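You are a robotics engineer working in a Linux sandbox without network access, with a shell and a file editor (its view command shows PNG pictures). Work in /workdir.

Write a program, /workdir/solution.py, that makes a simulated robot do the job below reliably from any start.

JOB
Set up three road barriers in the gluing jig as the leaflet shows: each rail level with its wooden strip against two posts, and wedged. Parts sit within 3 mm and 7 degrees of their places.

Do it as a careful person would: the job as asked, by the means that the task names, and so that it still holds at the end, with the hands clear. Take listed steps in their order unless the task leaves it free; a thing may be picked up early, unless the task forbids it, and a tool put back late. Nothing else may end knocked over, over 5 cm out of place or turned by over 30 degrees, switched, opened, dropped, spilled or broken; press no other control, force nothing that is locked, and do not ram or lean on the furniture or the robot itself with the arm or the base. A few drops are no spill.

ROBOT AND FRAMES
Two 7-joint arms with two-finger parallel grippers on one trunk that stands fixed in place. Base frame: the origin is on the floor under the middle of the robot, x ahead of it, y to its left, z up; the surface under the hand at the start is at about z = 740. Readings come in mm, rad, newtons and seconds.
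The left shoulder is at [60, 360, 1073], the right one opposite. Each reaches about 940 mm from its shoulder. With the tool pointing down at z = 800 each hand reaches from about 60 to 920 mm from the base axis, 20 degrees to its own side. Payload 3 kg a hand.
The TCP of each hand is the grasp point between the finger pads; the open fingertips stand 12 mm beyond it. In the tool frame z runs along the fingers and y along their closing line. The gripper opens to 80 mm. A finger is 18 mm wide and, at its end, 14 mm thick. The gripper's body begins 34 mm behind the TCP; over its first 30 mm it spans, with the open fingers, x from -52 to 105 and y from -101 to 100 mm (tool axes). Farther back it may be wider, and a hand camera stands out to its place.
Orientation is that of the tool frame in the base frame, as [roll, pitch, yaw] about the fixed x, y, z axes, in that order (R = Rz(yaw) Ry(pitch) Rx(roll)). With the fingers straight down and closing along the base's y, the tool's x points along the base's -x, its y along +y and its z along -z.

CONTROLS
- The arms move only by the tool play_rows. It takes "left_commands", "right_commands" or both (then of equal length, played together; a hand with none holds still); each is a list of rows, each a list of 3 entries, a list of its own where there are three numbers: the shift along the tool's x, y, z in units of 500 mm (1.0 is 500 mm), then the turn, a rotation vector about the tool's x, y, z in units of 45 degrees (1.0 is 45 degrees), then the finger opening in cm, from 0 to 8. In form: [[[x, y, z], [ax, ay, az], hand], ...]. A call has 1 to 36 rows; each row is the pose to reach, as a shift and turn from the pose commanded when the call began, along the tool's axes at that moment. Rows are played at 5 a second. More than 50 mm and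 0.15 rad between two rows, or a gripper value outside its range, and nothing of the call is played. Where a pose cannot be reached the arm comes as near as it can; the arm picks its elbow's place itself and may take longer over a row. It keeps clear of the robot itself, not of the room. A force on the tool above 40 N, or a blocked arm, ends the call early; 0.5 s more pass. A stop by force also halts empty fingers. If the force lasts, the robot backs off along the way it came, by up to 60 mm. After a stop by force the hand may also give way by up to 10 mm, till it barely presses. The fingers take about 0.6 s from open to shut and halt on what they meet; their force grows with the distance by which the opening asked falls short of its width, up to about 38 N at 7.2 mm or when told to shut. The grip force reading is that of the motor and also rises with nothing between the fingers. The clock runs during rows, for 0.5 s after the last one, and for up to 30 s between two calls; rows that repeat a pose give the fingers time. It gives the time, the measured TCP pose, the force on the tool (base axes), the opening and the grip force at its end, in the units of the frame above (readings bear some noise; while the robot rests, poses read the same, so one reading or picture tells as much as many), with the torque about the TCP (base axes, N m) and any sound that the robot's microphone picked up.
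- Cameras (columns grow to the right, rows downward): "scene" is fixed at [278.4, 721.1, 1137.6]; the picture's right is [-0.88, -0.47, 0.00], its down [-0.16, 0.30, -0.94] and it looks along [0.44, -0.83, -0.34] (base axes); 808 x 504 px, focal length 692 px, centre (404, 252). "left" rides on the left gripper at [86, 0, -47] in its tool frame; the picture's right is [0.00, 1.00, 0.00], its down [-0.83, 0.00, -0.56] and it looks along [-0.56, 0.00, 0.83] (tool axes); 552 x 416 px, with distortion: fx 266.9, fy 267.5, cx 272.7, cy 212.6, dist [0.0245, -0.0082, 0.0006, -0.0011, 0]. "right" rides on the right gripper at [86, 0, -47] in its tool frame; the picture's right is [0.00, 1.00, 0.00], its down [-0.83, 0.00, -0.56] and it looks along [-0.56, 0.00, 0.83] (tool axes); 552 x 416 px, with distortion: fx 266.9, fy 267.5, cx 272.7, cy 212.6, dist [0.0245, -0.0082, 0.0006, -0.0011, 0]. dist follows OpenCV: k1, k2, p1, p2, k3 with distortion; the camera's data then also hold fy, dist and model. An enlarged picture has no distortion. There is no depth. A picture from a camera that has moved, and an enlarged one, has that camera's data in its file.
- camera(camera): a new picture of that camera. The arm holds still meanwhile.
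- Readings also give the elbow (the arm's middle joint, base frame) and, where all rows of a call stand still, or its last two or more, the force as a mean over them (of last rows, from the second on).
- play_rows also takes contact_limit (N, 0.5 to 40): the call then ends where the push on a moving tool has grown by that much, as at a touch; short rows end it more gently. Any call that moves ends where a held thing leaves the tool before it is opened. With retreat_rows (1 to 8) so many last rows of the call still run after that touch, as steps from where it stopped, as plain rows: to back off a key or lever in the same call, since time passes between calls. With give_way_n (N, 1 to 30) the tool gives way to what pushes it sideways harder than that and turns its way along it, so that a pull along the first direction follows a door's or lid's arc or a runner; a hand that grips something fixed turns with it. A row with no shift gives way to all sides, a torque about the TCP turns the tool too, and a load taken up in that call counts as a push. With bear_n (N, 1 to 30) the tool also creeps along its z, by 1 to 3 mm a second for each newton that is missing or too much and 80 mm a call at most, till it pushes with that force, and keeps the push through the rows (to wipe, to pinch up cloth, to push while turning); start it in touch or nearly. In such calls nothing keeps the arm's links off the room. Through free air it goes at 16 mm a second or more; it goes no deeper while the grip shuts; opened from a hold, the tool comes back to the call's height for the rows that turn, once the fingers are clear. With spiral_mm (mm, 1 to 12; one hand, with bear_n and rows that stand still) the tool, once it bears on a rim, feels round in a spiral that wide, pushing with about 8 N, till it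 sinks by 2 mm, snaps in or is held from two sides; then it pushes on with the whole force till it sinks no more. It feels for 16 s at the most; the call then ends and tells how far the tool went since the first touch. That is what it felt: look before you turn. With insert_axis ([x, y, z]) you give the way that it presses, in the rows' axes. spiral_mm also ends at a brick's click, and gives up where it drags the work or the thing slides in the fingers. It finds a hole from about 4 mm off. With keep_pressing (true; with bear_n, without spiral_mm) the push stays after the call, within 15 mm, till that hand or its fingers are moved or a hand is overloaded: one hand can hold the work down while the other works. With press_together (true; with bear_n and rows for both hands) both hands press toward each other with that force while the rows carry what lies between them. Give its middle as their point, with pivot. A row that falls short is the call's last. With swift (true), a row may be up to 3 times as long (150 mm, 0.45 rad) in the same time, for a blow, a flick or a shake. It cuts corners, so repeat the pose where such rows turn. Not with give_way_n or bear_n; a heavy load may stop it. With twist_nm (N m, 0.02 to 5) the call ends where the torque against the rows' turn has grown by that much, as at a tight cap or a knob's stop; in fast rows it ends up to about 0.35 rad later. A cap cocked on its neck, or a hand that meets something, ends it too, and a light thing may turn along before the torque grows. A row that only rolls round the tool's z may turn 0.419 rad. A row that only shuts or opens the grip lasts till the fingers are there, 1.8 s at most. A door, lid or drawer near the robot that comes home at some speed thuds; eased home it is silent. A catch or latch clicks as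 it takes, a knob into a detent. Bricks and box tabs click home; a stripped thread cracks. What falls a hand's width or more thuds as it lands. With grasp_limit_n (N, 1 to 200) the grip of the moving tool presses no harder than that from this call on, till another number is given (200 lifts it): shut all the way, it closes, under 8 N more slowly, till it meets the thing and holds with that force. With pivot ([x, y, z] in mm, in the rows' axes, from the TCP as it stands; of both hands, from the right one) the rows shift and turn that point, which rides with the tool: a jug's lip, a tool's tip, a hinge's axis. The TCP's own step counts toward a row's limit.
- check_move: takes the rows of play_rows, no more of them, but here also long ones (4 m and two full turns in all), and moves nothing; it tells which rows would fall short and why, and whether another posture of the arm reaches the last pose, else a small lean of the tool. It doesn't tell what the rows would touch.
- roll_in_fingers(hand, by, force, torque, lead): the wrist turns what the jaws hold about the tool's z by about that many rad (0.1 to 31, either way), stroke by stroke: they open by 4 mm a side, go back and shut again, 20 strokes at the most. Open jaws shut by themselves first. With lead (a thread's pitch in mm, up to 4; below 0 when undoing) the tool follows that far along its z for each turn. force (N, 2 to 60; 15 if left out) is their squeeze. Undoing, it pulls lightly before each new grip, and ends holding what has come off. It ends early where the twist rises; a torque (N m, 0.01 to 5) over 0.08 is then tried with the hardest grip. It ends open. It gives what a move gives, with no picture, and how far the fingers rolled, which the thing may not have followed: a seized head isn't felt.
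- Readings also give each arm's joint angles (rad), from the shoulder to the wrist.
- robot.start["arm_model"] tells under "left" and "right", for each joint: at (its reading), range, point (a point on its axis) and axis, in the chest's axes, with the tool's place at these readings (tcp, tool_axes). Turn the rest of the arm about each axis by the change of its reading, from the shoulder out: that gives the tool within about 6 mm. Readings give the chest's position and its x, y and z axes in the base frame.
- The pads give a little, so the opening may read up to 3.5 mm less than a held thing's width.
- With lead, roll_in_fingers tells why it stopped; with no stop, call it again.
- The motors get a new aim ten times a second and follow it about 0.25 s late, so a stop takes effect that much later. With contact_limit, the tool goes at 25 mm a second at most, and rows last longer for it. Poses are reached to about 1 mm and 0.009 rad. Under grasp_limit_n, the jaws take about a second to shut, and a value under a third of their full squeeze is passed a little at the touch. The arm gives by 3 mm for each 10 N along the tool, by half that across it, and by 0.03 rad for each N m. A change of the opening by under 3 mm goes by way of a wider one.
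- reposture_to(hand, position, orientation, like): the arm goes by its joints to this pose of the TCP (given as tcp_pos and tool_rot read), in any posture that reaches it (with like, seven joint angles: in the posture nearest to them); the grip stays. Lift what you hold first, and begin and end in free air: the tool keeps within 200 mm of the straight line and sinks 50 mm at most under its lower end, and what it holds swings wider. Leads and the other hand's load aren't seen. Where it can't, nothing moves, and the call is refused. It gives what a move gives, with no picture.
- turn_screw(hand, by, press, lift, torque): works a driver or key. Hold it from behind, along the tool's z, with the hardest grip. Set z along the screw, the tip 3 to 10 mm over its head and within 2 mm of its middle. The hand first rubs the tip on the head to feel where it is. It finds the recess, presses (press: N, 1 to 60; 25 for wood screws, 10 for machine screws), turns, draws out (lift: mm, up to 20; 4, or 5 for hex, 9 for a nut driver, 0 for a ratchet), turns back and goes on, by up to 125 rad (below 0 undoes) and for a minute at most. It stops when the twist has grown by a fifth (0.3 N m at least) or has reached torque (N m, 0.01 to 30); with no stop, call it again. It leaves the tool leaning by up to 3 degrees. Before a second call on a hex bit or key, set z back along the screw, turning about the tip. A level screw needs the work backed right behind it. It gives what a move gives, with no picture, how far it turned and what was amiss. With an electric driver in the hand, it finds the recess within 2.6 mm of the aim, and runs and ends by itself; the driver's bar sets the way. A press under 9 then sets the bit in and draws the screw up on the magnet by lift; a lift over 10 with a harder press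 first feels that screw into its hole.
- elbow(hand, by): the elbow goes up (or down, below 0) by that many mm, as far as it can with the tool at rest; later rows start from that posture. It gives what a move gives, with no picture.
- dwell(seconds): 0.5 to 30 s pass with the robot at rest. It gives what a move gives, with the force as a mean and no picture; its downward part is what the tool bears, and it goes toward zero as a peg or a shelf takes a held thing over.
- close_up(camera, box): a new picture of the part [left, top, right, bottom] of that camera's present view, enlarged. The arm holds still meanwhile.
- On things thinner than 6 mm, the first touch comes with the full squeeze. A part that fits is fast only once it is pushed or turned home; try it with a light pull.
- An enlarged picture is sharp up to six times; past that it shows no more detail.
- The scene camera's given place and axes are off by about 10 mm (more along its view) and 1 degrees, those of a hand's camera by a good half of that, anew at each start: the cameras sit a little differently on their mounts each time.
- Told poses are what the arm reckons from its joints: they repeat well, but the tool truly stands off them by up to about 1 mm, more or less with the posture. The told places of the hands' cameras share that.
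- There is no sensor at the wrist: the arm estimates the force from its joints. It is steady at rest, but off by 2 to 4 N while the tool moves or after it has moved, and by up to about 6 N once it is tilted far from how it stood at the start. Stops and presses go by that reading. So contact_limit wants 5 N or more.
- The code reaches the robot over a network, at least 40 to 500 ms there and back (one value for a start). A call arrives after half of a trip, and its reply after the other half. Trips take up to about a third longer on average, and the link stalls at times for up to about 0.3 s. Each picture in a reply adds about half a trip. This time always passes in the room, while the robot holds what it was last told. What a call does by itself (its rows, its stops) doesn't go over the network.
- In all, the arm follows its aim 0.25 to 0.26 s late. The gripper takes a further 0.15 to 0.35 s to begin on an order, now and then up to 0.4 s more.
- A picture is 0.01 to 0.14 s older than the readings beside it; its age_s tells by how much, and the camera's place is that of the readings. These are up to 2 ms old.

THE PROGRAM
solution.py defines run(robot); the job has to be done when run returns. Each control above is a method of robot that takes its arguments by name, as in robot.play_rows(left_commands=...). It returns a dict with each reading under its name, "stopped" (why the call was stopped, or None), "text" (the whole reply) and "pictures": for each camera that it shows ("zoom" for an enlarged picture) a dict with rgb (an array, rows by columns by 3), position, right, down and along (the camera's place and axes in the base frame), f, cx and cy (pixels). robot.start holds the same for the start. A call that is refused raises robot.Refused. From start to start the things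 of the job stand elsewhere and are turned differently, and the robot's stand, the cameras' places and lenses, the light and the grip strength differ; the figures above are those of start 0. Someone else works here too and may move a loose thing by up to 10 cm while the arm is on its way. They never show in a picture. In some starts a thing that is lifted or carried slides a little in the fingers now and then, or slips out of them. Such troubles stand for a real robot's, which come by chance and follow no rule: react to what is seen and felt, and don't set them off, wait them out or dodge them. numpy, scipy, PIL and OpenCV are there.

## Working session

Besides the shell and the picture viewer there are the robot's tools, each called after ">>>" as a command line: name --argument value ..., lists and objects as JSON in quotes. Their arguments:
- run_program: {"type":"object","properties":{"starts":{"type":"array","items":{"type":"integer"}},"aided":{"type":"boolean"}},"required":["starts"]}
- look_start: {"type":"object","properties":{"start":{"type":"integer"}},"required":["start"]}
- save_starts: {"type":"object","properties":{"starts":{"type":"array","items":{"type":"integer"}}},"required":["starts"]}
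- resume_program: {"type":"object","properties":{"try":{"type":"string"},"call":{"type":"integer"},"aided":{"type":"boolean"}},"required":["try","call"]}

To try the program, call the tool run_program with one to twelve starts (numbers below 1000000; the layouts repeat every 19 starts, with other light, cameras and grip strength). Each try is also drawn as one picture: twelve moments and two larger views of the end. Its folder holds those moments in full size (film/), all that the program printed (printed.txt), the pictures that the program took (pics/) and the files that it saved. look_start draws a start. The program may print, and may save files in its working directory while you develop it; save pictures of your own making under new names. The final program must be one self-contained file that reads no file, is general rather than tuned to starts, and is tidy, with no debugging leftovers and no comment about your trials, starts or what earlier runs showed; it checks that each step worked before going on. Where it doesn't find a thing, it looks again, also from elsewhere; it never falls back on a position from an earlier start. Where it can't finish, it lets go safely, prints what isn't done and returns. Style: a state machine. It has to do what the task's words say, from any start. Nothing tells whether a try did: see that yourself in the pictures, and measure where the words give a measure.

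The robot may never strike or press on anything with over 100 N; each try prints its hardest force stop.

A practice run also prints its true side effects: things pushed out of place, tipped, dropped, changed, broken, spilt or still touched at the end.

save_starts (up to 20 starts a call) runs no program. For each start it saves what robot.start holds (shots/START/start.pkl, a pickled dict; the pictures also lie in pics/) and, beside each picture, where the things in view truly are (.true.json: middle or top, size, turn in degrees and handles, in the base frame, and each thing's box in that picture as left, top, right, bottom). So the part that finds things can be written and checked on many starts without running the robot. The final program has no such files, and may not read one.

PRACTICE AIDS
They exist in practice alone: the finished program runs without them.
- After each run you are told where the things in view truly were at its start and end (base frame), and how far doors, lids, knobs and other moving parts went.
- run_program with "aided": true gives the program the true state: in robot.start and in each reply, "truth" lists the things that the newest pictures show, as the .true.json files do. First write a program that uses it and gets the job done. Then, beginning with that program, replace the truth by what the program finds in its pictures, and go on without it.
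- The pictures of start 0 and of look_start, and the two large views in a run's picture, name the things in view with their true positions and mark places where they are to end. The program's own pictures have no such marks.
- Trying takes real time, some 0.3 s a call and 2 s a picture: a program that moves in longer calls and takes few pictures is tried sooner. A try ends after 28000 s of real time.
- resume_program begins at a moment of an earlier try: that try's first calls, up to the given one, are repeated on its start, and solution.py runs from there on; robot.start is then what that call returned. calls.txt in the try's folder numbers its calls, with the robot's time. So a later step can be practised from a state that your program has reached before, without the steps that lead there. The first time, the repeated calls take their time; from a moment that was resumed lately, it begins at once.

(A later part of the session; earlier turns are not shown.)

```bash
cd /workdir; cat src/h_job.py
```

```text
# ---------------------------------------------------------------- the state machine

STEADY = np.diag([0.4, 0.4, 0.4, 3e4, 3e4, 3e4])
SLIDING = np.diag([0.4, 0.4, 400, 3e7, 3e7, 3e4])
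# The way into each place as (x, z) offsets in the jig's frame: two stops to look, then the last stretch.
WAYS_IN = {"post": [(0, 36), (0, 10), (0, -1.5)],
           "rail": [(-1.2, 40), (-1.2, 20), (-1.0, 12), (0, 6), (0, -1.5)],
           "wedge": [(-1.8, 44), (-1.2, 26), (-1.0, 14), (-0.4, -2.5)]}
MOST_TROUBLES, MOST_MOVES = 30, 70


class Job:
    """Each state is a method that returns the next state."""

    def __init__(self, robot):
        self.rig, self.bench = Rig(robot), Bench()
        self.parks = {hand: camera_station((370, 390 * SIDE[hand], 1040), -50 * SIDE[hand], 44) for hand in HANDS}
        self.wide_views, self.calibrated = [], False
        self.plan = self.hand = self.load = self.last_seen = None
        self.fix, self.troubles, self.moves = np.eye(4), 0, 0

    def run(self):
        state = self.calibrate
        while state:
            try:
                state = state()
            except Trouble as trouble:
                print(f"Trouble in {state.__name__}: {trouble}")
                self.troubles += 1
                state = self.recover if self.troubles < MOST_TROUBLES else self.finish

    # ------------------------------------------------------------ moving

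    def space(self, hand):
        return Space(self.bench, self.rig.chains[hand], None, self.rig.gripper(OTHER[hand]))

    def go(self, hand, goal):
        if max(apart(self.rig.aims[hand], goal)) > 1.5:
            load = self.load if hand == self.hand else None
            opening = max(self.rig.width(hand), self.rig.openings[hand])
            self.rig.move(hand, self.space(hand).route(self.rig.aims[hand], goal, opening, load))

    def park(self, hand):
        if max(apart(self.rig.aims[hand], self.parks[hand])) > 5:
            self.go(hand, self.parks[hand])
            self.rig.raise_elbow(hand)

    def visit(self, hand, station):
        """Brings a hand to a place to look from, or a little short of it; tells whether it could."""
        self.park(OTHER[hand])
        space = self.space(hand)
        for tool in (shift(x=-back) @ station for back in (0, 40, 80, 120)):
            if np.isfinite(space.strain(tool)[0]) and space.body_gap(tool) > 15:
                self.go(hand, tool)
                return True
        return False

    def carried(self, tool):
        """The tool pose, raised till the held part clears everything on the bench."""
        return shift(z=self.bench.table + CARRY_HEIGHT - self.load.at(tool @ self.load.frame).bottom) @ tool

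    def check_grip(self):
        if self.rig.width(self.hand) < 2.0:
            raise Trouble(f"the {self.load.kind} is no longer in the fingers")

    def let_go(self):
        """Opens the fingers a little, draws them off the part and opens them wide."""
        rig, hand = self.rig, self.hand
        width = rig.width(hand) + 1.5
        opening = self.space(hand).crowding(rig.aims[hand], width, (3.2, 1.8))[1]
        self.load = None
        rig.grip(hand, max(opening, width + 2.5))
        if rig.feel(hand, [backed(rig.aims[hand], 30)], 12):
            raise Trouble("the open fingers caught on something")
        rig.move(hand, rig.line(hand, shift(z=35) @ rig.aims[hand]))
        rig.grip(hand, OPEN)

    # ------------------------------------------------------------ looking

    def register(self, view, others=()):
        """Corrects a view's pose by the jig that it shows; gives the correction, or None."""
        jig = self.bench.jig
        seen, merit = best_fit([jig], [view], (3, 1.5, 0.8), STEADY, self.bench.parts + list(others))
        if merit < 0.35:
            return None
        fix = jig.frame @ inverse(seen.frame)
        view.frame, view.tool = fix @ view.frame, fix @ view.tool
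        view.blockers = [thing.at(fix @ thing.frame) for thing in view.blockers[:2]] + view.blockers[2:]
        return fix

    def recheck(self, hand, part):
        """Looks closely at a known part and updates it; forgets it if it is no longer there."""
        bench = self.bench
        view, others = self.rig.zoom(hand, part.box, 14), bench.things(part)
        if judge(part, [view], others)[1] < 0.3:
            return True
        seen, merit = bench.refit(part, [view], (3, 1.5, 0.8), others)
        if merit < SURE:
            seen, merit = max((seen, merit), bench.recognise(part.kind, [view], part.skin, part), key=lambda p: p[1])
        if merit < LIKELY - 0.1:
            bench.parts.remove(part)
            return False
        views = [view]
        if part.views and miss(part.kind, seen.frame, part.frame)[0] < 15:
            more = part.views[-2:] + views
            both = bench.either_way(max((bench.refit(guess, more, (3, 1.5, 0.8), others) for guess in (part, seen)),
                                        key=lambda pair: pair[1]), more, others)[0]
            placed, placed_merit = best_fit([both], views, (1.5, 0.8), SLIDING, others)
            if placed_merit > merit - 0.15:
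                seen, views = placed, more
        part.frame, part.views = seen.frame, views
        return True

    def scan(self, hand, thorough=False):
        """Checks the known parts under a hand's camera and makes out new ones."""
        bench, view = self.bench, self.rig.look(hand)
        for part in bench.loose():
            if view.scale(part.middle) > 0.6 and view.open_to(part.skin[::20]).mean() > 0.8:
                self.recheck(hand, part)
        for colour in ("blue", "red", "dark"):
            tried = []
            while len(tried) < 14:
                patch = next((points for points in bench.blobs(view, colour)
                              if all(np.linalg.norm(points.mean(0) - old) > 8 for old in tried)), None)
                if patch is None:
                    break
                tried.append(patch.mean(0))
                length = np.linalg.norm(np.ptp(patch, axis=0))
                kinds = {"blue": ["rail"] * (length > 62).item(), "red": ["wedge"],
                         "dark": ["rail"] * (length > 90).item() + ["post"] * (length < 190).item()}[colour]
                self.make_out(hand, patch, colour, [kind for kind in kinds if kind in bench.missing()], thorough)
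        return view

    def make_out(self, hand, patch, colour, kinds, thorough):
        if kinds:
            view = self.rig.zoom(hand, patch, 32)
            part, merit = max((self.bench.recognise(kind, [view], patch, None, thorough) for kind in kinds),
                              key=lambda pair: pair[1])
            least = SURE if part and part.kind == "rail" and colour == "dark" and not thorough else LIKELY
            if merit > least and judge(part, [view], self.bench.things())[1] > 0.5:
                part.views = [view]
                self.bench.parts.append(part)

    def measure_load(self, views):
        """Finds how the held part sits in the fingers; the first view is that of its own hand."""
        tool, others = views[0].tool, self.bench.things()
        expected = self.load.at(tool @ self.load.frame)
        axes = np.kron(np.eye(2), tool[:3, :3])
        pinched = axes @ np.diag([0.2, 1.0, 0.2, 6000, 2000, 6000]) @ axes.T
        seen, merit = best_fit([expected], views, (2.5, 1.2, 0.6), pinched, others)
        if merit < SURE:
            step = 2 if expected.kind == "rail" else 5
            turns = [about(tool[:3, 1], angle) @ expected.frame[:3, :3] for angle in range(-10 * step, 11 * step, step)]
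            guesses = sweep(expected.kind, views, turns, grid(expected.middle, (20, 0, 20), 1.5, tool[:3, :3].T), 1.0)
            seen, merit = best_fit([seen] + guesses, views, (2, 1, 0.6), pinched, others)
        if merit < 0.3:
            raise Trouble(f"the {expected.kind} is not seen in the fingers")
        self.load, self.last_seen = seen.at(inverse(tool) @ seen.frame), seen.middle
        return seen

    def measure_at_jig(self, goal):
        """Measures the held part against the jig; gives its pose."""
        self.check_grip()
        rig, hand = self.rig, self.hand
        held = self.load.at(self.fix @ rig.aims[hand] @ self.load.frame)
        both = np.vstack([held.box, held.at(goal).box])
        views = [rig.zoom(hand, both, 25)]
        fix = self.register(views[0], [held])
        if fix is None:
            self.calibrated = False
            raise Trouble("the jig is not where it was")
        self.fix = fix
        return self.measure_load(views + self.second_view(both, [held]))

    def second_view(self, points, others=()):
        """What the resting hand sees of a spot over the jig, as a list of one view or none."""
        view = self.rig.zoom(OTHER[self.hand], points, 40)
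        return [] if self.register(view, others) is None else [view]

    # ------------------------------------------------------------ states

    def calibrate(self):
        """Finds the jig, and from it and the fingers how each camera sits on its mount."""
        rig, bench = self.rig, self.bench
        sightings, self.wide_views = [], []
        for hand in HANDS:
            rig.openings[hand] = OPEN
            self.park(hand)
            sightings += self.sight_jaws(hand)
        for ahead in (520, 420, 620):
            for hand in HANDS:
                self.go(hand, camera_station((ahead, 190 * SIDE[hand], bench.table + 350), 0, 26))
                self.wide_views.append(rig.look(hand))
            jig, merit = max((bench.find_fixture("jig", [view], (680, -40), (200, 260), range(-24, 25, 8), 7)
                              for view in self.wide_views[-2:]), key=lambda pair: pair[1])
            seen = [self.sight_jig(hand, jig) for hand in HANDS]
            if any(seen):
                break
        else:
            raise Trouble("the jig is not in sight")
        sightings += sum(seen, [])
        jig = sightings[-1][1]
        bench.fixtures["jig"] = jig = jig.at(pose(about(EZ, heading(jig.frame[:, 0])),
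                                                  (*jig.frame[:2, 3], bench.table)))
        for hand in HANDS:
            side = SIDE[hand]
            for yaw, pitch in ((-10, 42), (-45, 54), (-88, 36), (-60, 18)):
                if self.visit(hand, camera_aimed(jig.middle + (-40, 45 * side, 0), 300, yaw * side, pitch)):
                    sightings += self.sight_jig(hand, jig)
        if any(sum(view.hand == hand for view, _ in sightings) < 4 for hand in HANDS):
            raise Trouble("too few good pictures of the jig")
        rig.mounts, jig.frame = solve_mounts(sightings, jig)
        bench.table, self.calibrated = jig.frame[2, 3], True
        for view in self.wide_views:
            view.frame = view.told @ rig.mounts[view.hand]
        return self.find_fixtures

    def sight_jaws(self, hand):
        view = self.rig.look(hand)
        jaws = Thing("jaws", view.tool)
        spots = grid(jaws.middle, (16, 16, 28), 2.0, view.frame[:3, :3].T)
        seen = fit(sweep("jaws", [view.without_blockers()], [view.tool[:3, :3]], spots, 1.5)[0], [view],
                   (2.5, 1.5, 1), UNTURNED)
        self.rig.mounts[hand] = inverse(view.told) @ jaws.frame @ inverse(seen.frame) @ view.frame
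        views = [self.rig.zoom(hand, carry(jaws.frame, solid.corners), 7).without_blockers()
                 for solid in jaws.shape.solids[::2]]
        seen, merit = best_fit([jaws], views, (1.5, 1, 0.5))
        if merit < 0.3:
            self.rig.mounts[hand] = np.eye(4)
            raise Trouble(f"the {hand} camera does not show its fingers")
        self.wide_views.append(self.rig.look(hand))
        return [(view, seen) for view in views]

    def sight_jig(self, hand, jig):
        view = self.rig.zoom(hand, jig.box, 15)
        turns = yaws([jig.frame[:3, :3]], (-3, -1.5, 0, 1.5, 3))
        guesses = sweep("jig", [view], turns, grid(jig.middle, (24, 24, 6), 3.0), 2.5, False, 2)
        seen, merit = best_fit(guesses, [view], (4, 2.5, 1.5, 0.8), FREE, self.bench.parts)
        return [(view, seen)] if merit > 0.45 else []

    def find_fixtures(self):
        """Finds the two boards, the sample, the leaflet and the cloths."""
        bench = self.bench
        for name, centre, reach in (("post board", (0, 300, 0), (120, 120)), ("rail board", (0, -300, 0), (120, 120)),
                                    ("leaflet", (300, 0, 0), (130, 220))):
            thing, merit = bench.find_fixture(name, self.wide_views[2:], carry(bench.jig.frame, centre), reach,
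                                              range(-30, 31, 6), 6)
            if merit > 0.2:
                bench.fixtures[name] = thing
        if "rail board" in bench.fixtures:
            guess = Thing("sample", bench.fixtures["rail board"].frame @ shift(78, 0, BOARD_TOP))
            guesses = sweep("sample", self.wide_views[-1:], [guess.frame[:3, :3]], grid(guess.middle, (16, 30, 0), 2), 2)
            bench.fixtures["sample"] = best_fit([guess] + guesses, self.wide_views, (3, 1.5), FLAT)[0]
        bench.parts = []
        self.look_over_jig()
        return self.survey

    def stations(self, spots):
        """Places to look down from, given by their offsets from the jig."""
        for hand in HANDS[::-1]:
            for x, y in spots:
                eye = self.bench.jig.frame[:3, 3] + (x, y * SIDE[hand], 330)
                yield hand, camera_station(eye, 0, 20)

    def survey(self):
        """Looks over the bench, from more and more places, till every part is found."""
        rounds = [((-70, 370), (-200, 200)), ((-20, 170), (-250, 420), (-260, 0)),
                  ((20, 300), (-110, 40), (-120, 520), (-330, 220))]
        for number, spots in enumerate(rounds):
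            for hand, station in self.stations(spots):
                if (number == 0 or self.bench.missing()) and self.visit(hand, station):
                    self.wide_views = self.wide_views[-15:] + [self.scan(hand, number == 2)]
        for name, thing in self.bench.fixtures.items():
            if name != "jig":
                thing.frame = fit(thing, self.wide_views, (3, 1.5), FLAT, self.bench.things(thing)).frame
        self.bench.map_cloth(self.wide_views)
        return self.choose

    def search(self):
        """Looks for a lost part around where it was last seen."""
        spot = np.r_[self.last_seen[:2], self.bench.table]
        hands = sorted(HANDS, key=lambda hand: -SIDE[hand] * spot[1])
        for (yaw, pitch), hand in itertools.product(((0, 22), (-50, 30)), hands):
            if self.bench.missing() and self.visit(hand, camera_aimed(spot, 310, yaw * SIDE[hand], pitch)):
                self.scan(hand, yaw != 0)
        return self.survey if self.bench.missing() else self.choose

    def choose(self):
        """Picks the next move, in the leaflet's order: posts, then rails, then wedges."""
        bench, empty = self.bench, self.bench.empty_places()
        self.moves += 1
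        if not empty:
            return self.inspect
        if self.moves > MOST_MOVES:
            return self.finish
        place, kind = empty[0], PLACES[empty[0]][0]
        planners = [Planner(self.rig, bench, part, self.parks) for part in bench.loose()]
        fitting = [planner for planner in planners if planner.part.kind == kind]
        on_jig = [planner for planner in planners if bench.jig.gaps(planner.part.skin - 6 * EZ).min() < -2]
        self.plan = (self.best_plan([planner for planner in on_jig if planner in fitting], place)
                     or cheapest(planner.set_aside() for planner in on_jig)
                     or self.best_plan(fitting, place)
                     or self.make_room(planners, fitting))
        if self.plan is None:
            bench.parts = [part for part in bench.parts if bench.place_of(part) is not None]
            bench.cloth_give += 20
            self.last_seen, self.troubles = None, self.troubles + MOST_TROUBLES // 4
            raise Trouble(f"no {kind} can be brought to its place")
        return self.fetch

    def best_plan(self, planners, place):
        plan = cheapest(planner.direct(place) for planner in planners)
        for way, worth in ((Planner.handed_over, 40), (Planner.relayed, 55 if PLACES[place][0] != "rail" else 150)):
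            for planner in sorted(planners, key=lambda planner: tilt(planner.part.frame)):
                just_moved = self.plan and np.linalg.norm(planner.part.frame[:3, 3] - self.plan.goal[:3, 3]) < 10
                if plan is None or plan.cost > worth and not just_moved:
                    plan = cheapest([plan, way(planner, place)])
        return plan

    def make_room(self, planners, wanted):
        """Moves a wanted part out of a tight spot, or else the part that stands nearest to one."""
        def crowd(planner):
            return min((other.part.gaps(planner.part.skin).min() for other in wanted), default=np.inf)

        plans = (planner.set_aside() for planner in sorted(planners, key=crowd) if crowd(planner) < 90)
        return next(filter(None, plans), None)

    def fetch(self):
        """Looks at the chosen part once more from above it, grips it and lifts it."""
        rig, plan = self.rig, self.plan
        hand, part, grip = plan.hand, plan.part, plan.grip
        self.hand, self.last_seen, self.fix, planned = hand, part.middle, np.eye(4), part.frame
        self.park(OTHER[hand])
        self.go(hand, backed(part.frame @ grip.frame))
        if not self.recheck(hand, part):
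            return self.search
        part.frame = min(alike(part.kind, part.frame), key=lambda twin: apart(twin, planned)[1])
        if max(miss(part.kind, part.frame, planned)) > 3.5:
            return self.choose
        tool = part.frame @ grip.frame
        self.bench.failed_grasps.append(tool)
        rig.grip(hand, plan.opening)
        by_the_tips = part.kind == "rail" and not grip.firm
        touched = rig.feel(hand, [backed(tool, 40), backed(tool, -3.0 * by_the_tips)], 6.5)
        if touched and (inverse(tool) @ rig.aims[hand])[2, 3] < -2.5:
            raise Trouble(f"the fingers met something above the {part.kind}")
        rig.shut(hand)
        if not -4.5 < rig.width(hand) - grip.width < 2.5:
            raise Trouble(f"the fingers did not close on the {part.kind}")
        self.bench.parts.remove(part)
        self.load = part.at(inverse(rig.aims[hand]) @ part.frame)
        self.load.frame[1, 3] = inverse(grip.frame)[1, 3]
        if rig.feel(hand, [shift(z=26) @ rig.aims[hand]], 12):
            raise Trouble(f"the {part.kind} did not come free")
        rig.move(hand, rig.line(hand, self.carried(rig.aims[hand])))
        self.check_grip()
        self.bench.failed_grasps.pop()
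        return self.hand_over if plan.taker else self.set_down if plan.place is None else self.set_in

    def hand_over(self):
        """Holds the rail out; the other hand takes it by its faces."""
        rig, giver, taker, grip = self.rig, self.hand, OTHER[self.hand], self.plan.taker
        planner = Planner(rig, self.bench, self.load, self.parks)
        self.go(giver, planner.meeting(giver, self.plan.grip.frame, grip))
        views = []
        for hands in ([giver], [giver, taker]):
            self.check_grip()
            box = carry(rig.aims[giver], self.load.box)
            views = [rig.zoom(hand, box) for hand in hands]
            rail = self.measure_load(views)
            between = inverse(rig.aims[giver]) @ rail.frame @ grip.frame
            crowding = 5 - GRIPPER.gaps(carry(between, GRIPPER.skin)).min()
            if crowding > 22:
                raise Trouble("the rail has slid too far to be handed over")
            tool = rail.frame @ shift(y=np.sign(grip.frame[1, 0]) * max(crowding, 0)) @ grip.frame
            if taker not in hands:
                self.go(taker, tool @ shift(60, 0, -45))
                rig.move(taker, rig.line(taker, tool @ shift(10, 0, -35)))
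        rig.grip(taker, 24)
        if rig.feel(taker, [backed(tool, 28), tool], 8):
            raise Trouble("the taking hand met something")
        rig.shut(taker)
        if not 2.0 < rig.width(taker) < 10:
            raise Trouble("the taking hand missed the rail")
        self.hand, self.load = taker, rail.at(inverse(tool) @ rail.frame)
        rig.grip(giver, 40)
        rig.move(giver, rig.line(giver, rig.aims[giver] @ shift(5, 0, -25)))
        rig.openings[giver] = OPEN
        rig.move(giver, rig.line(giver, rig.aims[giver] @ shift(110, 0, -30)))
        self.park(giver)
        return self.set_in

    def set_down(self):
        """Puts the held part on the table and looks how it has come to rest."""
        rig, hand, goal = self.rig, self.hand, self.plan.goal
        self.go(hand, self.carried(goal @ inverse(self.load.frame)))
        for height in (12, -5):
            self.check_grip()
            self.measure_load([rig.zoom(hand, carry(rig.aims[hand], self.load.box), 14)])
            tool = goal @ inverse(self.load.frame)
            if rig.feel(hand, [shift(z=z) @ tool for z in (height + 15, height)], 5.5):
                break
        part = self.load.at(rig.aims[hand] @ self.load.frame)
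        self.let_go()
        self.bench.parts.append(part)
        return self.choose if self.recheck(hand, part) else self.search

    def set_in(self):
        """Lines the held part up with its place by sight and lowers it in by touch."""
        rig, hand, goal, kind = self.rig, self.hand, self.plan.goal, self.load.kind
        offsets = [shift(*self.bench.jig.frame[:3, :3] @ (x, 0, z)) for x, z in WAYS_IN[kind]]

        def tool(offset):
            return inverse(self.fix) @ offset @ goal @ inverse(self.load.frame)

        self.go(hand, self.carried(tool(offsets[0])))
        for _ in range(4):
            self.measure_at_jig(goal)
            space, home = self.space(hand), goal @ inverse(self.load.frame)
            if min(space.body_gap(home), space.finger_gap(home, rig.width(hand) + 4)) < -0.5:
                raise Trouble(f"the {kind} has slid too far in the fingers")
            rig.feel(hand, [tool(offset) for offset in offsets[:2]], 7)
            if max(miss(kind, self.measure_at_jig(goal).frame, offsets[1] @ goal)) < 2.5:
                self.press_home([tool(offset) for offset in offsets[1:]], tool(np.eye(4))[2, 3])
                part = self.measure_at_jig(goal)
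                if self.bench.place_of(part) == self.plan.place:
                    self.let_go()
                    self.bench.parts.append(part)
                    return self.verify
            rig.feel(hand, [shift(z=tool(offsets[0])[2, 3] - rig.aims[hand][2, 3]) @ rig.aims[hand]], 15)
        raise Trouble(f"the {kind} does not go into its place")

    def press_home(self, way, height):
        """Lowers the held part; where it sticks on a chamfer above its seat, works it round in a small circle."""
        rig, hand = self.rig, self.hand
        rig.feel(hand, way, 10)
        for radius in (0.7, 1.3):
            if 1.3 < rig.reading(hand)[2, 3] - height < 14:
                pressed = shift(z=rig.reading(hand)[2, 3] - 2.0 - way[-1][2, 3]) @ way[-1]
                rig.play(hand, [shift(*radius * about(EZ, turn)[0]) @ pressed for turn in range(0, 450, 45)])
                rig.feel(hand, [pressed, way[-1]], 10)

    def verify(self):
        """Checks that the part stayed in its place when the fingers left it."""
        part = self.bench.parts[-1]
        views = [self.rig.zoom(self.hand, part.box, 30)]
        self.register(views[0])
        views += self.second_view(part.box)
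        seen, merit = best_fit([part.at(self.plan.goal)], views, (2, 1, 0.6), STEADY / 10, self.bench.things(part))
        part.frame, part.views = seen.frame, views
        if merit < 0.35:
            self.bench.parts.remove(part)
            raise Trouble(f"the {part.kind} did not stay in its place")
        return self.choose

    def look_over_jig(self):
        """Finds anew, from two sides, which places of the jig are filled."""
        bench, views = self.bench, []
        for hand in HANDS:
            if self.visit(hand, camera_aimed(bench.jig.middle, 300, -35 * SIDE[hand], 30)):
                views.append(self.rig.zoom(hand, bench.jig.box))
                self.register(views[-1])
        before, bench.parts = bench.things(), bench.loose()
        for place, (kind, _) in enumerate(PLACES):
            others = [thing for thing in before if bench.place_of(thing) != place]
            part, merit = best_fit([Thing(kind, bench.goal(place))], views, (2, 1, 0.6), STEADY / 10, others)
            if merit > 0.4 and bench.has_room_for(part):
                bench.parts.append(part)

    def inspect(self):
        self.look_over_jig()
        self.last_seen = self.bench.jig.middle
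        return self.search if self.bench.empty_places() else self.finish

    def recover(self):
        """Gets the hands free and clear, then goes on from what can be seen."""
        rig = self.rig
        if self.load and rig.width(self.hand) < 2.0:
            self.load, self.last_seen = None, rig.aims[self.hand][:3, 3]
        self.withdraw()
        if self.load:
            return self.unload if self.plan is None or self.plan.place is None else self.put_away
        if not self.calibrated:
            return self.calibrate
        return self.survey if self.last_seen is None else self.search

    def withdraw(self):
        rig = self.rig
        for hand in sorted(HANDS, key=lambda hand: hand == self.hand):
            empty = not (self.load and hand == self.hand)
            if empty and rig.openings[hand] == 0:
                rig.grip(hand, rig.width(hand) + 8)
            if empty and apart(*rig.aims.values())[0] < 150:
                rig.feel(hand, [backed(rig.aims[hand], 30), rig.aims[hand] @ shift(110, 0, -50)], 15)
            elif empty and rig.aims[hand][2, 3] < self.bench.table + 80:
                rig.feel(hand, [backed(rig.aims[hand], 30)], 15)
            rise = self.bench.table + 125 - rig.aims[hand][2, 3]
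            if rise > 0:
                rig.feel(hand, [shift(z=rise) @ rig.aims[hand]], 15)
            if empty and rig.openings[hand] < OPEN:
                rig.grip(hand, OPEN)

    def put_away(self):
        """Plans to leave the held part on the table, so that it can be gripped afresh."""
        self.park(OTHER[self.hand])
        grip = Grip(inverse(self.load.frame), self.rig.width(self.hand), 0, False)
        planner = Planner(self.rig, self.bench, self.load, self.parks)
        self.plan = planner.onto_table({self.hand: [(0, grip, 0)]}, planner.resting_turns())
        return self.set_down if self.plan else self.unload

    def unload(self):
        """Lowers whatever the fingers hold onto a bare spot of the table, by touch alone."""
        if self.load:
            self.park(OTHER[self.hand])
            self.last_seen = Planner(self.rig, self.bench, self.load, self.parks).table_spots()[0]
            tool = tool_pose(self.last_seen + FINGERTIP * EZ, -45 * SIDE[self.hand])
            self.go(self.hand, shift(z=CARRY_HEIGHT + 40) @ tool)
            self.rig.feel(self.hand, [tool], 6)
            self.let_go()
        return self.search if self.calibrated else self.calibrate

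    def finish(self):
        """Lets go of what is still held, takes the hands clear and tells what is not done."""
        for step in (self.withdraw, self.unload, lambda: self.park("left"), lambda: self.park("right")):
            try:
                step()
            except Trouble as trouble:
                print(f"Trouble while taking the hands clear: {trouble}")
        empty = self.bench.empty_places() if self.calibrated else range(len(PLACES))
        for kind in NEEDED:
            count = sum(PLACES[place][0] == kind for place in empty)
            if count:
                print(f"Not done: {count} of {NEEDED[kind]} {kind}s are not in place.")
        if not empty:
            print("All three barriers are set up and wedged.")


def run(robot):
    Job(robot).run()
```

```bash
cd /workdir; cat dev/build.sh dev/wrap.py dev/replay.py dev/lib.py dev/ed.py dev/states.sh dev/brief.sh dev/calls.py dev/pics.py; ls runs; ls shots
```

```text
#!/bin/bash
# dev/build.sh            -> clean solution.py ;  dev/build.sh dev [STOP_AT] -> with logging harness
cd /workdir
if [ "$1" = dev ]; then (cat src/*.py; echo; echo "STOP_AT='$2'"; cat dev/wrap.py) > solution.py; else cat src/*.py > solution.py; fi
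python3 -m py_compile solution.py && rm -rf __pycache__


# ======== development harness
import pickle as _pk, time as _tm, traceback as _tb, zlib as _zl
np.set_printoptions(suppress=True, precision=2, linewidth=220)
_KINDS={'large barrier post':'post','large barrier rail':'rail','red wedge':'wedge','finished sample barrier':'sample','gluing jig':'jig','post board':'post board','rail board':'rail board','barrier leaflet':'leaflet'}
class _Stop(Exception): pass
class _G: f=None; n=0; t0=0; truth=[]; job=None; t=0
def _log(*a): print('%3d %4.0f'%(_G.n,_tm.time()-_G.t0),*a,file=_G.f,flush=True)
def _desc(t):
    if t is None: return 'None'
    s='%s %s tilt %.1f yaw %.1f'%(t.kind,t.middle.round(1),tilt(t.frame),heading(t.frame[:,1])-90)
    c=[(np.linalg.norm(np.array(u['centre'])-t.middle),i) for i,u in enumerate(_G.truth) if _KINDS.get(u['name'])==t.kind]
    if c:
        u=_G.truth[min(c)[1]]; s+=' | true d %.1f tilt %s yaw %s'%(min(c)[0],u['tilt'],u['yaw']+90)
    return s
class _Rec:
    def __init__(s,r):
        s.r=r; s.start=r.start; s.Refused=r.Refused; s.f=open('rec.pkl','wb'); _pk.dump(dict(r.start),s.f); _G.truth=r.start.get('truth',[])
    def __getattr__(s,name):
        def call(**k):
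            out=getattr(s.r,name)(**k); _G.n+=1; _G.truth=out.get('truth',_G.truth)
            o=dict(out); o['pictures']={c:dict(p,rgb=cv2.imencode('.png',p['rgb'])[1]) for c,p in out.get('pictures',{}).items()}
            _pk.dump((name,k,o),s.f); s.f.flush()
            if out.get('stopped') and 'as was asked' not in out['stopped']: _log('STOP',out['stopped'][:110])
            for l in out.get('text','').split('\n'):
                if 'sound' in l or 'short' in l or 'reach' in l: _log('SAID',l[:160])
            return out
        return call
def _hook(cls,name,fmt,before=False):
    f=getattr(cls,name)
    def g(self,*a,**k):
        if before: _log(fmt(self,*a))
        r=f(self,*a,**k)
        if not before:
            m=fmt(self,r,*a)
            if m: _log('  ',m)
        return r
    g.__name__=name; setattr(cls,name,g)
def _state(n):
    def fmt(self):
        if n==STOP_AT: raise _Stop
        p=self.plan
        return n.upper()+(' %s %s cost %.0f grip %s w%.0f open %.0f lean %.0f place %s goal %s%s'%(p.hand,_desc(p.part),p.cost,p.grip.frame[:3,3].round(0),p.grip.width,p.opening,180-tilt(p.part.frame@p.grip.frame),p.place,p.goal[:3,3].round(0),' HANDOVER' if p.taker else '') if n=='fetch' else '')
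    return fmt
for _n in 'calibrate find_fixtures survey search choose fetch hand_over set_down set_in verify inspect recover put_away unload finish'.split(): _hook(Job,_n,_state(_n),True)
_bf=best_fit
def best_fit(guesses,views,*a,**k):
    r=_bf(guesses,views,*a,**k)
    import sys
    who=sys._getframe(1).f_code.co_name
    if who not in('refit',) and not(who=='look_over_jig' and r[1]<.1) and not(who=='sight_jig' and r[1]>.6): _log('    ',who,'%.2f'%r[1],_desc(r[0]),'moved %.1f %.1f'%miss(r[0].kind,r[0].frame,guesses[0].frame))
    return r
_hook(Bench,'recognise',lambda s,r,kind,v,p,*a:'recognise %s at %s: %.2f %s'%(kind,p.mean(0).round(),r[1],_desc(r[0])))
_hook(Job,'recheck',lambda s,r,h,p:'recheck %s %.2f %s'%(r,judge(p,p.views[-1:],s.bench.things(p))[0],_desc(p)))
_hook(Rig,'feel',lambda s,r,h,g,l:'feel %s %s short %s F %s w %.1f'%(h,r and s.readings['stopped'][:60],(s.reading(h)-g[-1])[:3,3].round(1),s.force(h),s.width(h)))
_hook(Rig,'shut',lambda s,r,h:'shut %s -> %.1f F %s grip %s'%(h,s.width(h),s.force(h),s.readings[h+'_grasp_force']))
_ti=Trouble.__init__
def _tinit(s,m): _log('TROUBLE',m); _ti(s,m)
Trouble.__init__=_tinit
MOST_TROUBLES=10
_print=print
def print(*a,**k):
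    if 'file' in k or not str(a[0]).startswith('Trouble'): _print(*a,**k)
def run(robot):
    _G.f=open('log.txt','w'); _G.t0=_tm.time(); job=_G.job=Job(_Rec(robot))
    try: job.run()
    except _Stop: pass
    except Exception: _log(_tb.format_exc()); print('CRASH',_tb.format_exc()[-300:])
    for t in job.bench.things(): _log('END',_desc(t),job.bench.place_of(t))
    for h,m in job.rig.mounts.items(): _log('mount',h,m[:3,3],np.degrees(rotvec(m[:3,:3])))
    print('real s',round(_tm.time()-_G.t0),'troubles',job.troubles)
"""replay a recorded run: exec this, then job=replay('runs/xxx', upto=N); hooks log to /tmp/replay.txt"""
exec(open('/workdir/dev/lib.py').read())
STOP_AT=''
exec(compile(open('/workdir/dev/wrap.py').read(),'/workdir/dev/wrap.py','exec'))
def load(d):
    f=open(d+'/rec.pkl','rb'); start=pickle.load(f); calls=[]
    try:
        while 1: calls.append(pickle.load(f))
    except Exception: pass
    return start,calls
def decode(o): return dict(o,pictures={c:dict(p,rgb=cv2.imdecode(p['rgb'],-1)) for c,p in o['pictures'].items()})
class Replay:
    class Refused(Exception): pass
    def __init__(s,d,upto): s.start,s.calls=load(d); s.upto=min(upto,len(s.calls)); _G.n=0; _G.truth=s.start.get('truth',[])
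    def __getattr__(s,name):
        def call(**k):
            if _G.n>=s.upto: raise _Stop
            n,k0,o=s.calls[_G.n]
            if n!=name: print('diverged at',_G.n,n,name); raise _Stop
            _G.n+=1; _G.truth=o.get('truth',_G.truth)
            return decode(o)
        return call
def replay(d,upto=99999,out='/tmp/replay.txt'):
    _G.f=open(out,'w'); _G.t0=time.time(); job=_G.job=Job(Replay(d,upto))
    try: job.run()
    except _Stop: pass
    return job
import copy
def save(job,name):
    r=job.rig.robot; job.rig.robot=None; pickle.dump(job,open(f'/tmp/{name}.job','wb')); job.rig.robot=r
def restore(name): return pickle.load(open(f'/tmp/{name}.job','rb'))
def crop(v,im,P,half=70):
    c=v.project(np.array(P,float)).round().astype(int); h2=half*3//4
    c=np.clip(c,(half,h2),v.size-(half,h2)); return cv2.resize(im[c[1]-h2:c[1]+h2,c[0]-half:c[0]+half],(552,416),interpolation=cv2.INTER_CUBIC)
def plan_map(job,things=(),size=1.0):
    """top view: cloth heights and things"""
    b=job.bench; W,H=1400,900; im=np.full((H,W,3),255,np.uint8)
    def uv(p): return np.stack([700-p[...,1],1150-p[...,0]],-1).round().astype(int)
    c=b.cloth[np.argsort(b.cloth[:,2])]
    for p in c:
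        col=cv2.applyColorMap(np.uint8([[(p[2]-b.table)/170*255]]),cv2.COLORMAP_JET)[0,0][::-1].tolist(); u=uv(p)
        cv2.rectangle(im,tuple(u-4),tuple(u+3),col,-1)
    for t in b.things()+list(things):
        u=uv(carry(t.frame,t.shape.points if len(t.shape.points)>150 else t.shape.skin)); u=u[(u>=0).all(1)&(u<(W,H)).all(1)]; im[u[:,1],u[:,0]]=0
    return im
FITS=[]
_bf2=best_fit
def best_fit(guesses,views,reaches,hold=FREE,others=()):
    r=_bf(guesses,views,reaches,hold,others); who=sys._getframe(1).f_code.co_name
    if who!='refit':
        FITS.append((_G.n,who,guesses[0].at(guesses[0].frame),list(views),[o.at(o.frame) for o in others],r[0].at(r[0].frame),r[1])); _log('    ',who,'%.2f'%r[1],_desc(r[0]))
    return r
def keep_fits(name,ns):
    F=[f for f in FITS if f[0] in ns]
    for f in F:
        for v in f[3]: v._layers={}
    pickle.dump(F,open(f'/tmp/{name}.fits','wb'))
def get_fits(name):
    F=pickle.load(open(f'/tmp/{name}.fits','rb'))
    for f in F:
        for t in [f[2],f[5]]+f[4]: t.shape=SHAPES[t.kind]
        for v in f[3]: v._colours=None
    return F
def quiet():
    global best_fit
    best_fit=_bf; _G.f=open('/tmp/quiet.txt','w')
import sys,glob,pickle,time,os
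exec(compile(''.join(open(f).read() for f in sorted(glob.glob('/workdir/src/*.py'))),'/workdir/dev/all.py','exec'))
open('/workdir/dev/all.py','w').write(''.join(open(f).read() for f in sorted(glob.glob('/workdir/src/*.py'))))
np.set_printoptions(suppress=True,precision=2,linewidth=200)
_dense={}
def draw(v,things,txt='',col=(0,255,255)):
    im=v.rgb.copy()
    for t in things:
        if id(t.shape) not in _dense: _dense[id(t.shape)]=Shape([(s.corners,s.material) for s in t.shape.solids],.3 if t.shape.radius<120 else 1.5,30)
        sh=_dense[id(t.shape)]
        p=sh.points[~sh.hides(sh.points,carry(inverse(t.frame),v.eye))]
        uv=v.project(carry(t.frame,p)); uv=uv[v.covers(uv,1)].round().astype(int)
        im[uv[:,1],uv[:,0]]=col
    cv2.putText(im,txt,(3,14),0,.5,(255,255,0))
    return im
def show(ims,cols=3,scale=1,out='/tmp/m.png'):
    ims=[cv2.resize(i if i.ndim==3 else np.dstack([i]*3),(int(552*scale),int(416*scale)),interpolation=cv2.INTER_AREA) for i in ims]
    while len(ims)%cols: ims.append(ims[0]*0)
    cv2.imwrite(out,np.vstack([np.hstack(ims[i:i+cols]) for i in range(0,len(ims),cols)])[...,::-1])
KINDS={'large barrier post':'post','large barrier rail':'rail','red wedge':'wedge','finished sample barrier':'sample','gluing jig':'jig','post board':'post board','rail board':'rail board','barrier leaflet':'leaflet'}
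def truths(s):
    seen={}
    for d in pickle.load(open(f'/workdir/runs/006_start{s}/log.pkl','rb')):
        for t in d['truth']:
            if 'centre' in t: seen[(t['name'],tuple(round(c/4) for c in t['centre']))]=t
    return list(seen.values())
def as_thing(t):
    k=KINDS[t['name']]; R=about(EZ,t['yaw']+90); th=Thing(k,pose(R,np.array(t['centre'])-R@SHAPES[k].middle)); th.tilt=t['tilt']
    if not t['tilt'] and k!='rail': th.frame[2,3]=t['foot_top_z'][0]
    return th
def old_mount(s,h):
    P=pickle.load(open(f'/workdir/runs/006_start{s}/cal.pk','rb')); h=h[0]
    return pose(spin(np.array([P[h+k] for k in 'abc'])/200),[P[h+k] for k in 'xyz'])
def sub(f,*pairs):
    import glob
    p=glob.glob(f'/workdir/src/{f}_*.py')[0] if len(f)==1 else f
    s=open(p).read()
    for a,b in zip(pairs[::2],pairs[1::2]):
        assert s.count(a)==1,(s.count(a),a)
        s=s.replace(a,b)
    open(p,'w').write(s)
def between(f,a,b,new):
    import glob
    p=glob.glob(f'/workdir/src/{f}_*.py')[0]; s=open(p).read()
    assert s.count(a)==1,(s.count(a),a)
    i=s.index(a); j=s.index(b,i+1); open(p,'w').write(s[:i]+new+s[j:])
#!/bin/bash
for d in "$@"; do echo "== $d"; grep -E '^ *[0-9]+ +[0-9]+ (FETCH|TROUBLE|SURVEY|SEARCH|INSPECT|UNLOAD|PUT|STOP|SAID|Traceback)' $d/log.txt | sed -E 's/ +/ /g; s/\[ /[/g; s/ \]/]/g; s/\.[0-9]?([] ])/\1/g; s/ tilt [0-9]+ yaw [-0-9]+ cost/ cost/; s/ goal \[[^]]*\]//; s/\| true //; s/^ ?([0-9]+) [0-9]+ /\1 /; s/FETCH //; s/ tilt 0 yaw -?[0-9]+//; s/ grip .* open/ open/; s/ lean 0//' | cut -c1-150; done
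#!/bin/bash
# brief.sh runs/xxx [from] [to] : log without the chatter
awk -v a=${2:-0} -v b=${3:-99999} '$1+0>=a && $1+0<=b || $1!~/^[0-9]+$/' $1/log.txt | grep -v -E 'register 0\.[6-9]|sight_j|END|mount|CHOOSE|VERIFY|SET_IN' | sed -E 's/stopped in row ([0-9]+) \([a-z ]+\): the force on the tool changed */TOUCH\1 /; s/ +/ /g; s/\[ /[/g; s/ \]/]/g' | cut -c1-200
import pickle,sys,numpy as np
np.set_printoptions(suppress=True,precision=2,linewidth=220)
d,a,b=sys.argv[1],int(sys.argv[2]),int(sys.argv[3]); what=sys.argv[4] if len(sys.argv)>4 else None
f=open(d+'/rec.pkl','rb'); pickle.load(f)
for i in range(1,b+1):
    n,k,o=pickle.load(f)
    if i<a: continue
    if n in('play_rows','elbow','reposture_to'):
        h=k.get('hand') or ('left' if 'left_commands' in k else 'right')
        print(i,n[:4],h[0],len(k.get(h+'_commands',[])),np.round(o[h+'_tcp_pos']).astype(int),np.round(np.degrees(o[h+'_tool_rot'])).astype(int),'F',np.round(o[h+'_force']).astype(int),'q',np.round(o[h+'_joint angles'],1),'elb',np.round(o[h+'_elbow']).astype(int),'S' if o['stopped'] else '')
    elif what: print(i,[(u['centre'],u.get('tilt'),u.get('yaw')) for u in o.get('truth',[]) if what in u['name']])
import pickle,sys,numpy as np,cv2
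d=sys.argv[1]; ns=[int(a) for a in sys.argv[2].split(',')]; cols=int(sys.argv[3]) if len(sys.argv)>3 else 3; sc=float(sys.argv[4]) if len(sys.argv)>4 else .8
f=open(d+'/rec.pkl','rb'); pickle.load(f); ims=[]
for i in range(1,max(ns)+1):
    n,k,o=pickle.load(f)
    if i in ns:
        P=o['pictures']; h=k.get('camera') or ('left' if 'left_commands' in k else 'right')
        for c in ([c for c in P if c in('zoom',)] or [c for c in P if c in (h,'scene')]):
            im=cv2.imdecode(P[c]['rgb'],-1); im=cv2.resize(im,(int(552*sc),int(416*sc)),interpolation=cv2.INTER_AREA); cv2.putText(im,f'{i} {c}',(3,14),0,.5,(255,255,0)); ims.append(im)
while len(ims)%cols: ims.append(ims[0]*0)
cv2.imwrite('/tmp/m.png',np.vstack([np.hstack(ims[i:i+cols]) for i in range(0,len(ims),cols)])[...,::-1])
001_start0
003_start0
004_start4
005_start4
006_start0
006_start1
006_start2
006_start3
006_start4
006_start5
006_start6
006_start7
006_start8
007_start1
008_start1
009_start8
010_start8
011_start8
012_start8
013_start0
013_start1
013_start2
013_start3
0
1
2
3
4
5
6
7
8
```

View /workdir/start0/pics/000_scene.png

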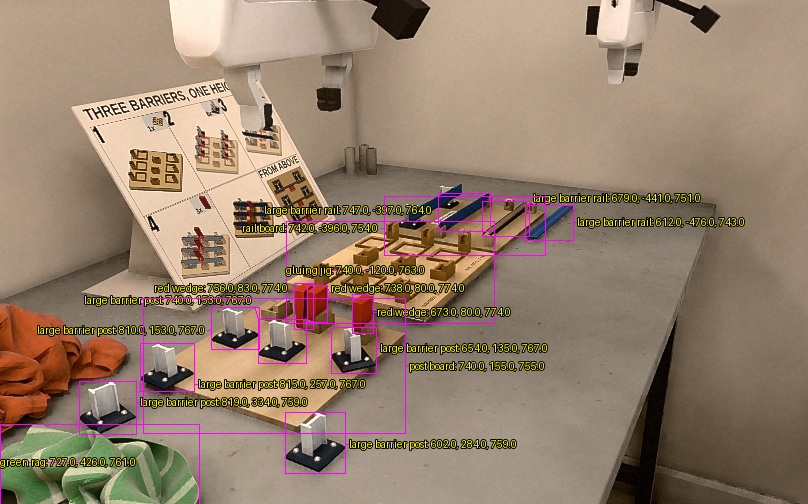

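```bash
cd /workdir; dev/states.sh runs/013_start0 runs/013_start1 runs/013_start2 runs/013_start3
```

```text
== runs/013_start0
40 SURVEY
117 right post [655 135 767] d 1 cost 3 open 36 place 0
142 right post [604 283 759] d 2 cost 35 open 36 lean 45 place 1
142 TROUBLE no clear way for the arm
143 SEARCH
143 right post [604 283 759] d 2 cost 35 open 36 lean 45 place 1
143 TROUBLE no clear way for the arm
144 SEARCH
144 right post [604 283 759] d 2 cost 35 open 36 lean 45 place 1
144 TROUBLE no clear way for the arm
145 SEARCH
145 right post [604 283 759] d 2 cost 35 open 36 lean 45 place 1
145 TROUBLE no clear way for the arm
146 SEARCH
146 right post [604 283 759] d 2 cost 35 open 36 lean 45 place 1
146 TROUBLE no clear way for the arm
147 SEARCH
147 right post [604 283 759] d 2 cost 35 open 36 lean 45 place 1
147 TROUBLE no clear way for the arm
148 SEARCH
148 right post [604 283 759] d 2 cost 35 open 36 lean 45 place 1
148 TROUBLE no clear way for the arm
149 SEARCH
149 right post [604 283 759] d 2 cost 35 open 36 lean 45 place 1
149 TROUBLE no clear way for the arm
150 SEARCH
150 right post [604 283 759] d 2 cost 35 open 36 lean 45 place 1
150 TROUBLE no clear way for the arm
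151 SEARCH
151 right post [604 283 759] d 2 cost 35 open 36 lean 45 place 1
151 TROUBLE no clear way for the arm
151 UNLOAD
== runs/013_start1
40 SURVEY
78 right post [600 214 759] d 1 cost 27 open 36 lean 45 place 0
81 SAID right hand out of reach, approached as far as the arm can: row 1 (row 1: the arm would meet the other arm; short by 27 mm and 0.105 rad)
81 TROUBLE the right arm fell short of its aim
82 SAID right hand out of reach, approached as far as the arm can: row 1 (row 1: the arm would meet the other arm; short by 8 mm and 0 rad)
82 TROUBLE the right arm fell short of its aim
83 SAID right hand out of reach, approached as far as the arm can: row 1 (row 1: the arm would meet the other arm; short by 8 mm and 0 rad)
83 TROUBLE the right arm fell short of its aim
84 SAID right hand out of reach, approached as far as the arm can: row 1 (row 1: the arm would meet the other arm; short by 8 mm and 0 rad)
84 TROUBLE the right arm fell short of its aim
85 SAID right hand out of reach, approached as far as the arm can: row 1 (row 1: the arm would meet the other arm; short by 8 mm and 0 rad)
85 TROUBLE the right arm fell short of its aim
86 SAID right hand out of reach, approached as far as the arm can: row 1 (row 1: the arm would meet the other arm; short by 8 mm and 0 rad)
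86 TROUBLE the right arm fell short of its aim
87 SAID right hand out of reach, approached as far as the arm can: row 1 (row 1: the arm would meet the other arm; short by 8 mm and 0 rad)
87 TROUBLE the right arm fell short of its aim
88 SAID right hand out of reach, approached as far as the arm can: row 1 (row 1: the arm would meet the other arm; short by 8 mm and 0 rad)
88 TROUBLE the right arm fell short of its aim
89 SAID right hand out of reach, approached as far as the arm can: row 1 (row 1: the arm would meet the other arm; short by 8 mm and 0 rad)
89 TROUBLE the right arm fell short of its aim
90 SAID right hand out of reach, approached as far as the arm can: row 1 (row 1: the arm would meet the other arm; short by 8 mm and 0 rad)
90 TROUBLE the right arm fell short of its aim
91 SAID right hand out of reach, approached as far as the arm can: row 1 (row 1: the arm would meet the other arm; short by 8 mm and 0 rad)
91 TROUBLE the right arm fell short of its aim
91 UNLOAD
== runs/013_start2
40 SURVEY
74 right post [575 241 765] tilt 14 yaw -48 d 0 cost 5 open 36 lean 14 place 0
99 left post [609 311 767] d 0 cost 5 open 36 lean 10 place 1
123 left post [679 321 766] tilt 16 yaw -58 d 1 cost 7 open 36 lean 18 place 2
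146 left post [830 202 759] d 0 cost 5 open 36 place 3
169 left post [789 358 759] d 0 cost 6 open 36 lean 10 place 4
194 right rail [563 -363 747] tilt 98 yaw 12 d 0 cost 79 open 35 lean 9 place None
204 STOP stopped in row 18 (right hand): the held thing left the tool; the commanded pose is now the measured one
204 TROUBLE the right arm was stopped: stopped in row 18 (right hand): the held thing left the tool; the commanded pose is now the measured one
207 SEARCH
213 right post [563 -380 756] tilt 103 yaw -176 d 252 cost 52 open 25 lean 1 place None
215 SEARCH
227 right post [632 -204 773] tilt 39 yaw -249 d 64 cost 65 open 25 lean 18 place None
229 SEARCH
250 right post [636 -191 775] tilt 63 yaw -256 d 51 cost 87 open 43 lean 38 place None
253 right post [645 -178 764] tilt 97 yaw -269 d 40 cost 59 open 53 lean 8 place None
256 right post [623 -210 752] tilt 121 yaw -2 d 75 cost 59 open 53 lean 3 place None
258 left post [623 -206 756] tilt 103 yaw -89 d 71 cost 72 open 25 lean 14 place None
262 SEARCH
290 SURVEY
316 left post [689 203 767] d 0 cost 3 open 36 place 5
341 right rail [693 -369 765] d 1 cost 4 open 21 place 6
365 right rail [647 -372 765] d 1 cost 4 open 21 place 7
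390 right rail [433 25 744] tilt 90 yaw -26 d 1 cost 50 open 35 place 8 HANDOVER
428 right wedge [664 141 774] d 1 cost 4 open 38 place 9
453 left wedge [729 120 774] d 1 cost 7 open 38 place 10
478 left wedge [564 69 747] tilt 90 yaw -191 d 0 cost 69 open 38 lean 40 place None
484 STOP stopped in row 3 (left hand): the held thing left the tool; the commanded pose is now the measured one
498 left wedge [500 20 766] d 1 cost 4 open 38 place 11
521 INSPECT
526 UNLOAD
== runs/013_start3
40 SURVEY
77 right post [483 292 759] d 1 cost 6 open 36 lean 10 place 0
81 right post [482 295 759] d 2 cost 6 open 36 lean 10 place 0
90 STOP stopped in row 19 (right hand): the held thing left the tool; the commanded pose is now the measured one
90 TROUBLE the right arm was stopped: stopped in row 19 (right hand): the held thing left the tool; the commanded pose is now the measured one
93 SEARCH
98 right post [667 -69 776] d 1 cost 7 open 36 place 0
121 left post [728 188 767] d 1 cost 3 open 36 place 1
145 left post [630 361 759] d 1 cost 3 open 36 place 2
168 left post [642 203 766] d 2 cost 4 open 36 place 3
191 left post [748 331 764] tilt 15 yaw -219 d 2 cost 4 open 36 lean 16 place 4
216 left post [515 211 761] tilt 10 yaw 24 d 2 cost 8 open 36 lean 10 place 5
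239 right rail [648 -379 765] d 1 cost 4 open 21 place 6
242 right rail [603 -375 765] d 1 cost 4 open 21 place 6
251 STOP stopped in row 13 (right hand): the held thing left the tool; the commanded pose is now the measured one
251 TROUBLE the right arm was stopped: stopped in row 13 (right hand): the held thing left the tool; the commanded pose is now the measured one
254 SEARCH
266 right rail [714 -143 758] tilt 81 yaw -176 d 12 cost 39 open 35 lean 9 place 6 HANDOVER
269 right rail [720 -151 751] tilt 91 yaw -172 d 3 cost 41 open 35 lean 3 place 6 HANDOVER
294 TROUBLE the jig is not where it was
295 PUT_AWAY
295 UNLOAD
340 SURVEY
362 right rail [649 -374 751] d 13 cost 4 open 21 lean 1 place 6
365 right rail [713 -397 752] d 69 cost 4 open 21 place 6
367 right rail [705 -378 758] tilt 5 yaw -4 d 58 cost 5 open 21 lean 6 place 6
369 right rail [710 -382 756] tilt 12 yaw -5 d 64 cost 5 open 21 lean 12 place 6
371 right rail [710 -382 759] tilt 8 yaw -5 d 63 cost 5 open 21 lean 8 place 6
373 right rail [707 -382 774] tilt 7 yaw -4 d 61 cost 5 open 21 lean 8 place 6
406 TROUBLE the rail does not go into its place
407 PUT_AWAY
407 UNLOAD
413 SEARCH
419 right rail [648 -377 760] tilt 6 yaw -4 d 4 cost 5 open 21 lean 6 place 6
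429 SAID right hand out of reach, approached as far as the arm can: row 15 (row 15: joint 1 at its end (1 is at the shoulder); short by 20 mm and 0.01
429 TROUBLE the right arm fell short of its aim
430 PUT_AWAY
440 right rail [444 -141 744] tilt 90 yaw -60 d 2 cost 40 open 35 place 6 HANDOVER
462 STOP stopped in row 11 (right hand): the arm was blocked; the commanded pose is now the measured one
462 TROUBLE the right arm was stopped: stopped in row 11 (right hand): the arm was blocked; the commanded pose is now the measured one
463 PUT_AWAY
464 STOP stopped in row 3 (right hand): the arm was blocked (forearm on something outside); the commanded pose is now t
464 TROUBLE the right arm was stopped: stopped in row 3 (right hand): the arm was blocked (forearm on something outside); the commanded pose is now th
464 PUT_AWAY
465 STOP stopped in row 2 (right hand): the arm was blocked (forearm on something outside); the commanded pose is now t
465 TROUBLE the right arm was stopped: stopped in row 2 (right hand): the arm was blocked (forearm on something outside); the commanded pose is now th
465 PUT_AWAY
466 STOP stopped in row 2 (right hand): the arm was blocked (forearm on something outside); the commanded pose is now t
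466 TROUBLE the right arm was stopped: stopped in row 2 (right hand): the arm was blocked (forearm on something outside); the commanded pose is now th
466 PUT_AWAY
467 STOP stopped in row 2 (right hand): the arm was blocked (forearm on something outside); the commanded pose is now t
467 TROUBLE the right arm was stopped: stopped in row 2 (right hand): the arm was blocked (forearm on something outside); the commanded pose is now th
467 UNLOAD
468 STOP stopped in row 2 (right hand): the arm was blocked (forearm on something outside); the commanded pose is now t
468 TROUBLE the right arm was stopped: stopped in row 2 (right hand): the arm was blocked (forearm on something outside); the commanded pose is now th
469 STOP stopped in row 2 (right hand): the arm was blocked; the commanded pose is now the measured one
469 TROUBLE the left arm was stopped: stopped in row 2 (right hand): the arm was blocked; the commanded pose is now the measured one
470 STOP stopped in row 2 (right hand): the arm was blocked (forearm on something outside); the commanded pose is now t
470 TROUBLE the right arm was stopped: stopped in row 2 (right hand): the arm was blocked (forearm on something outside); the commanded pose is now th
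```

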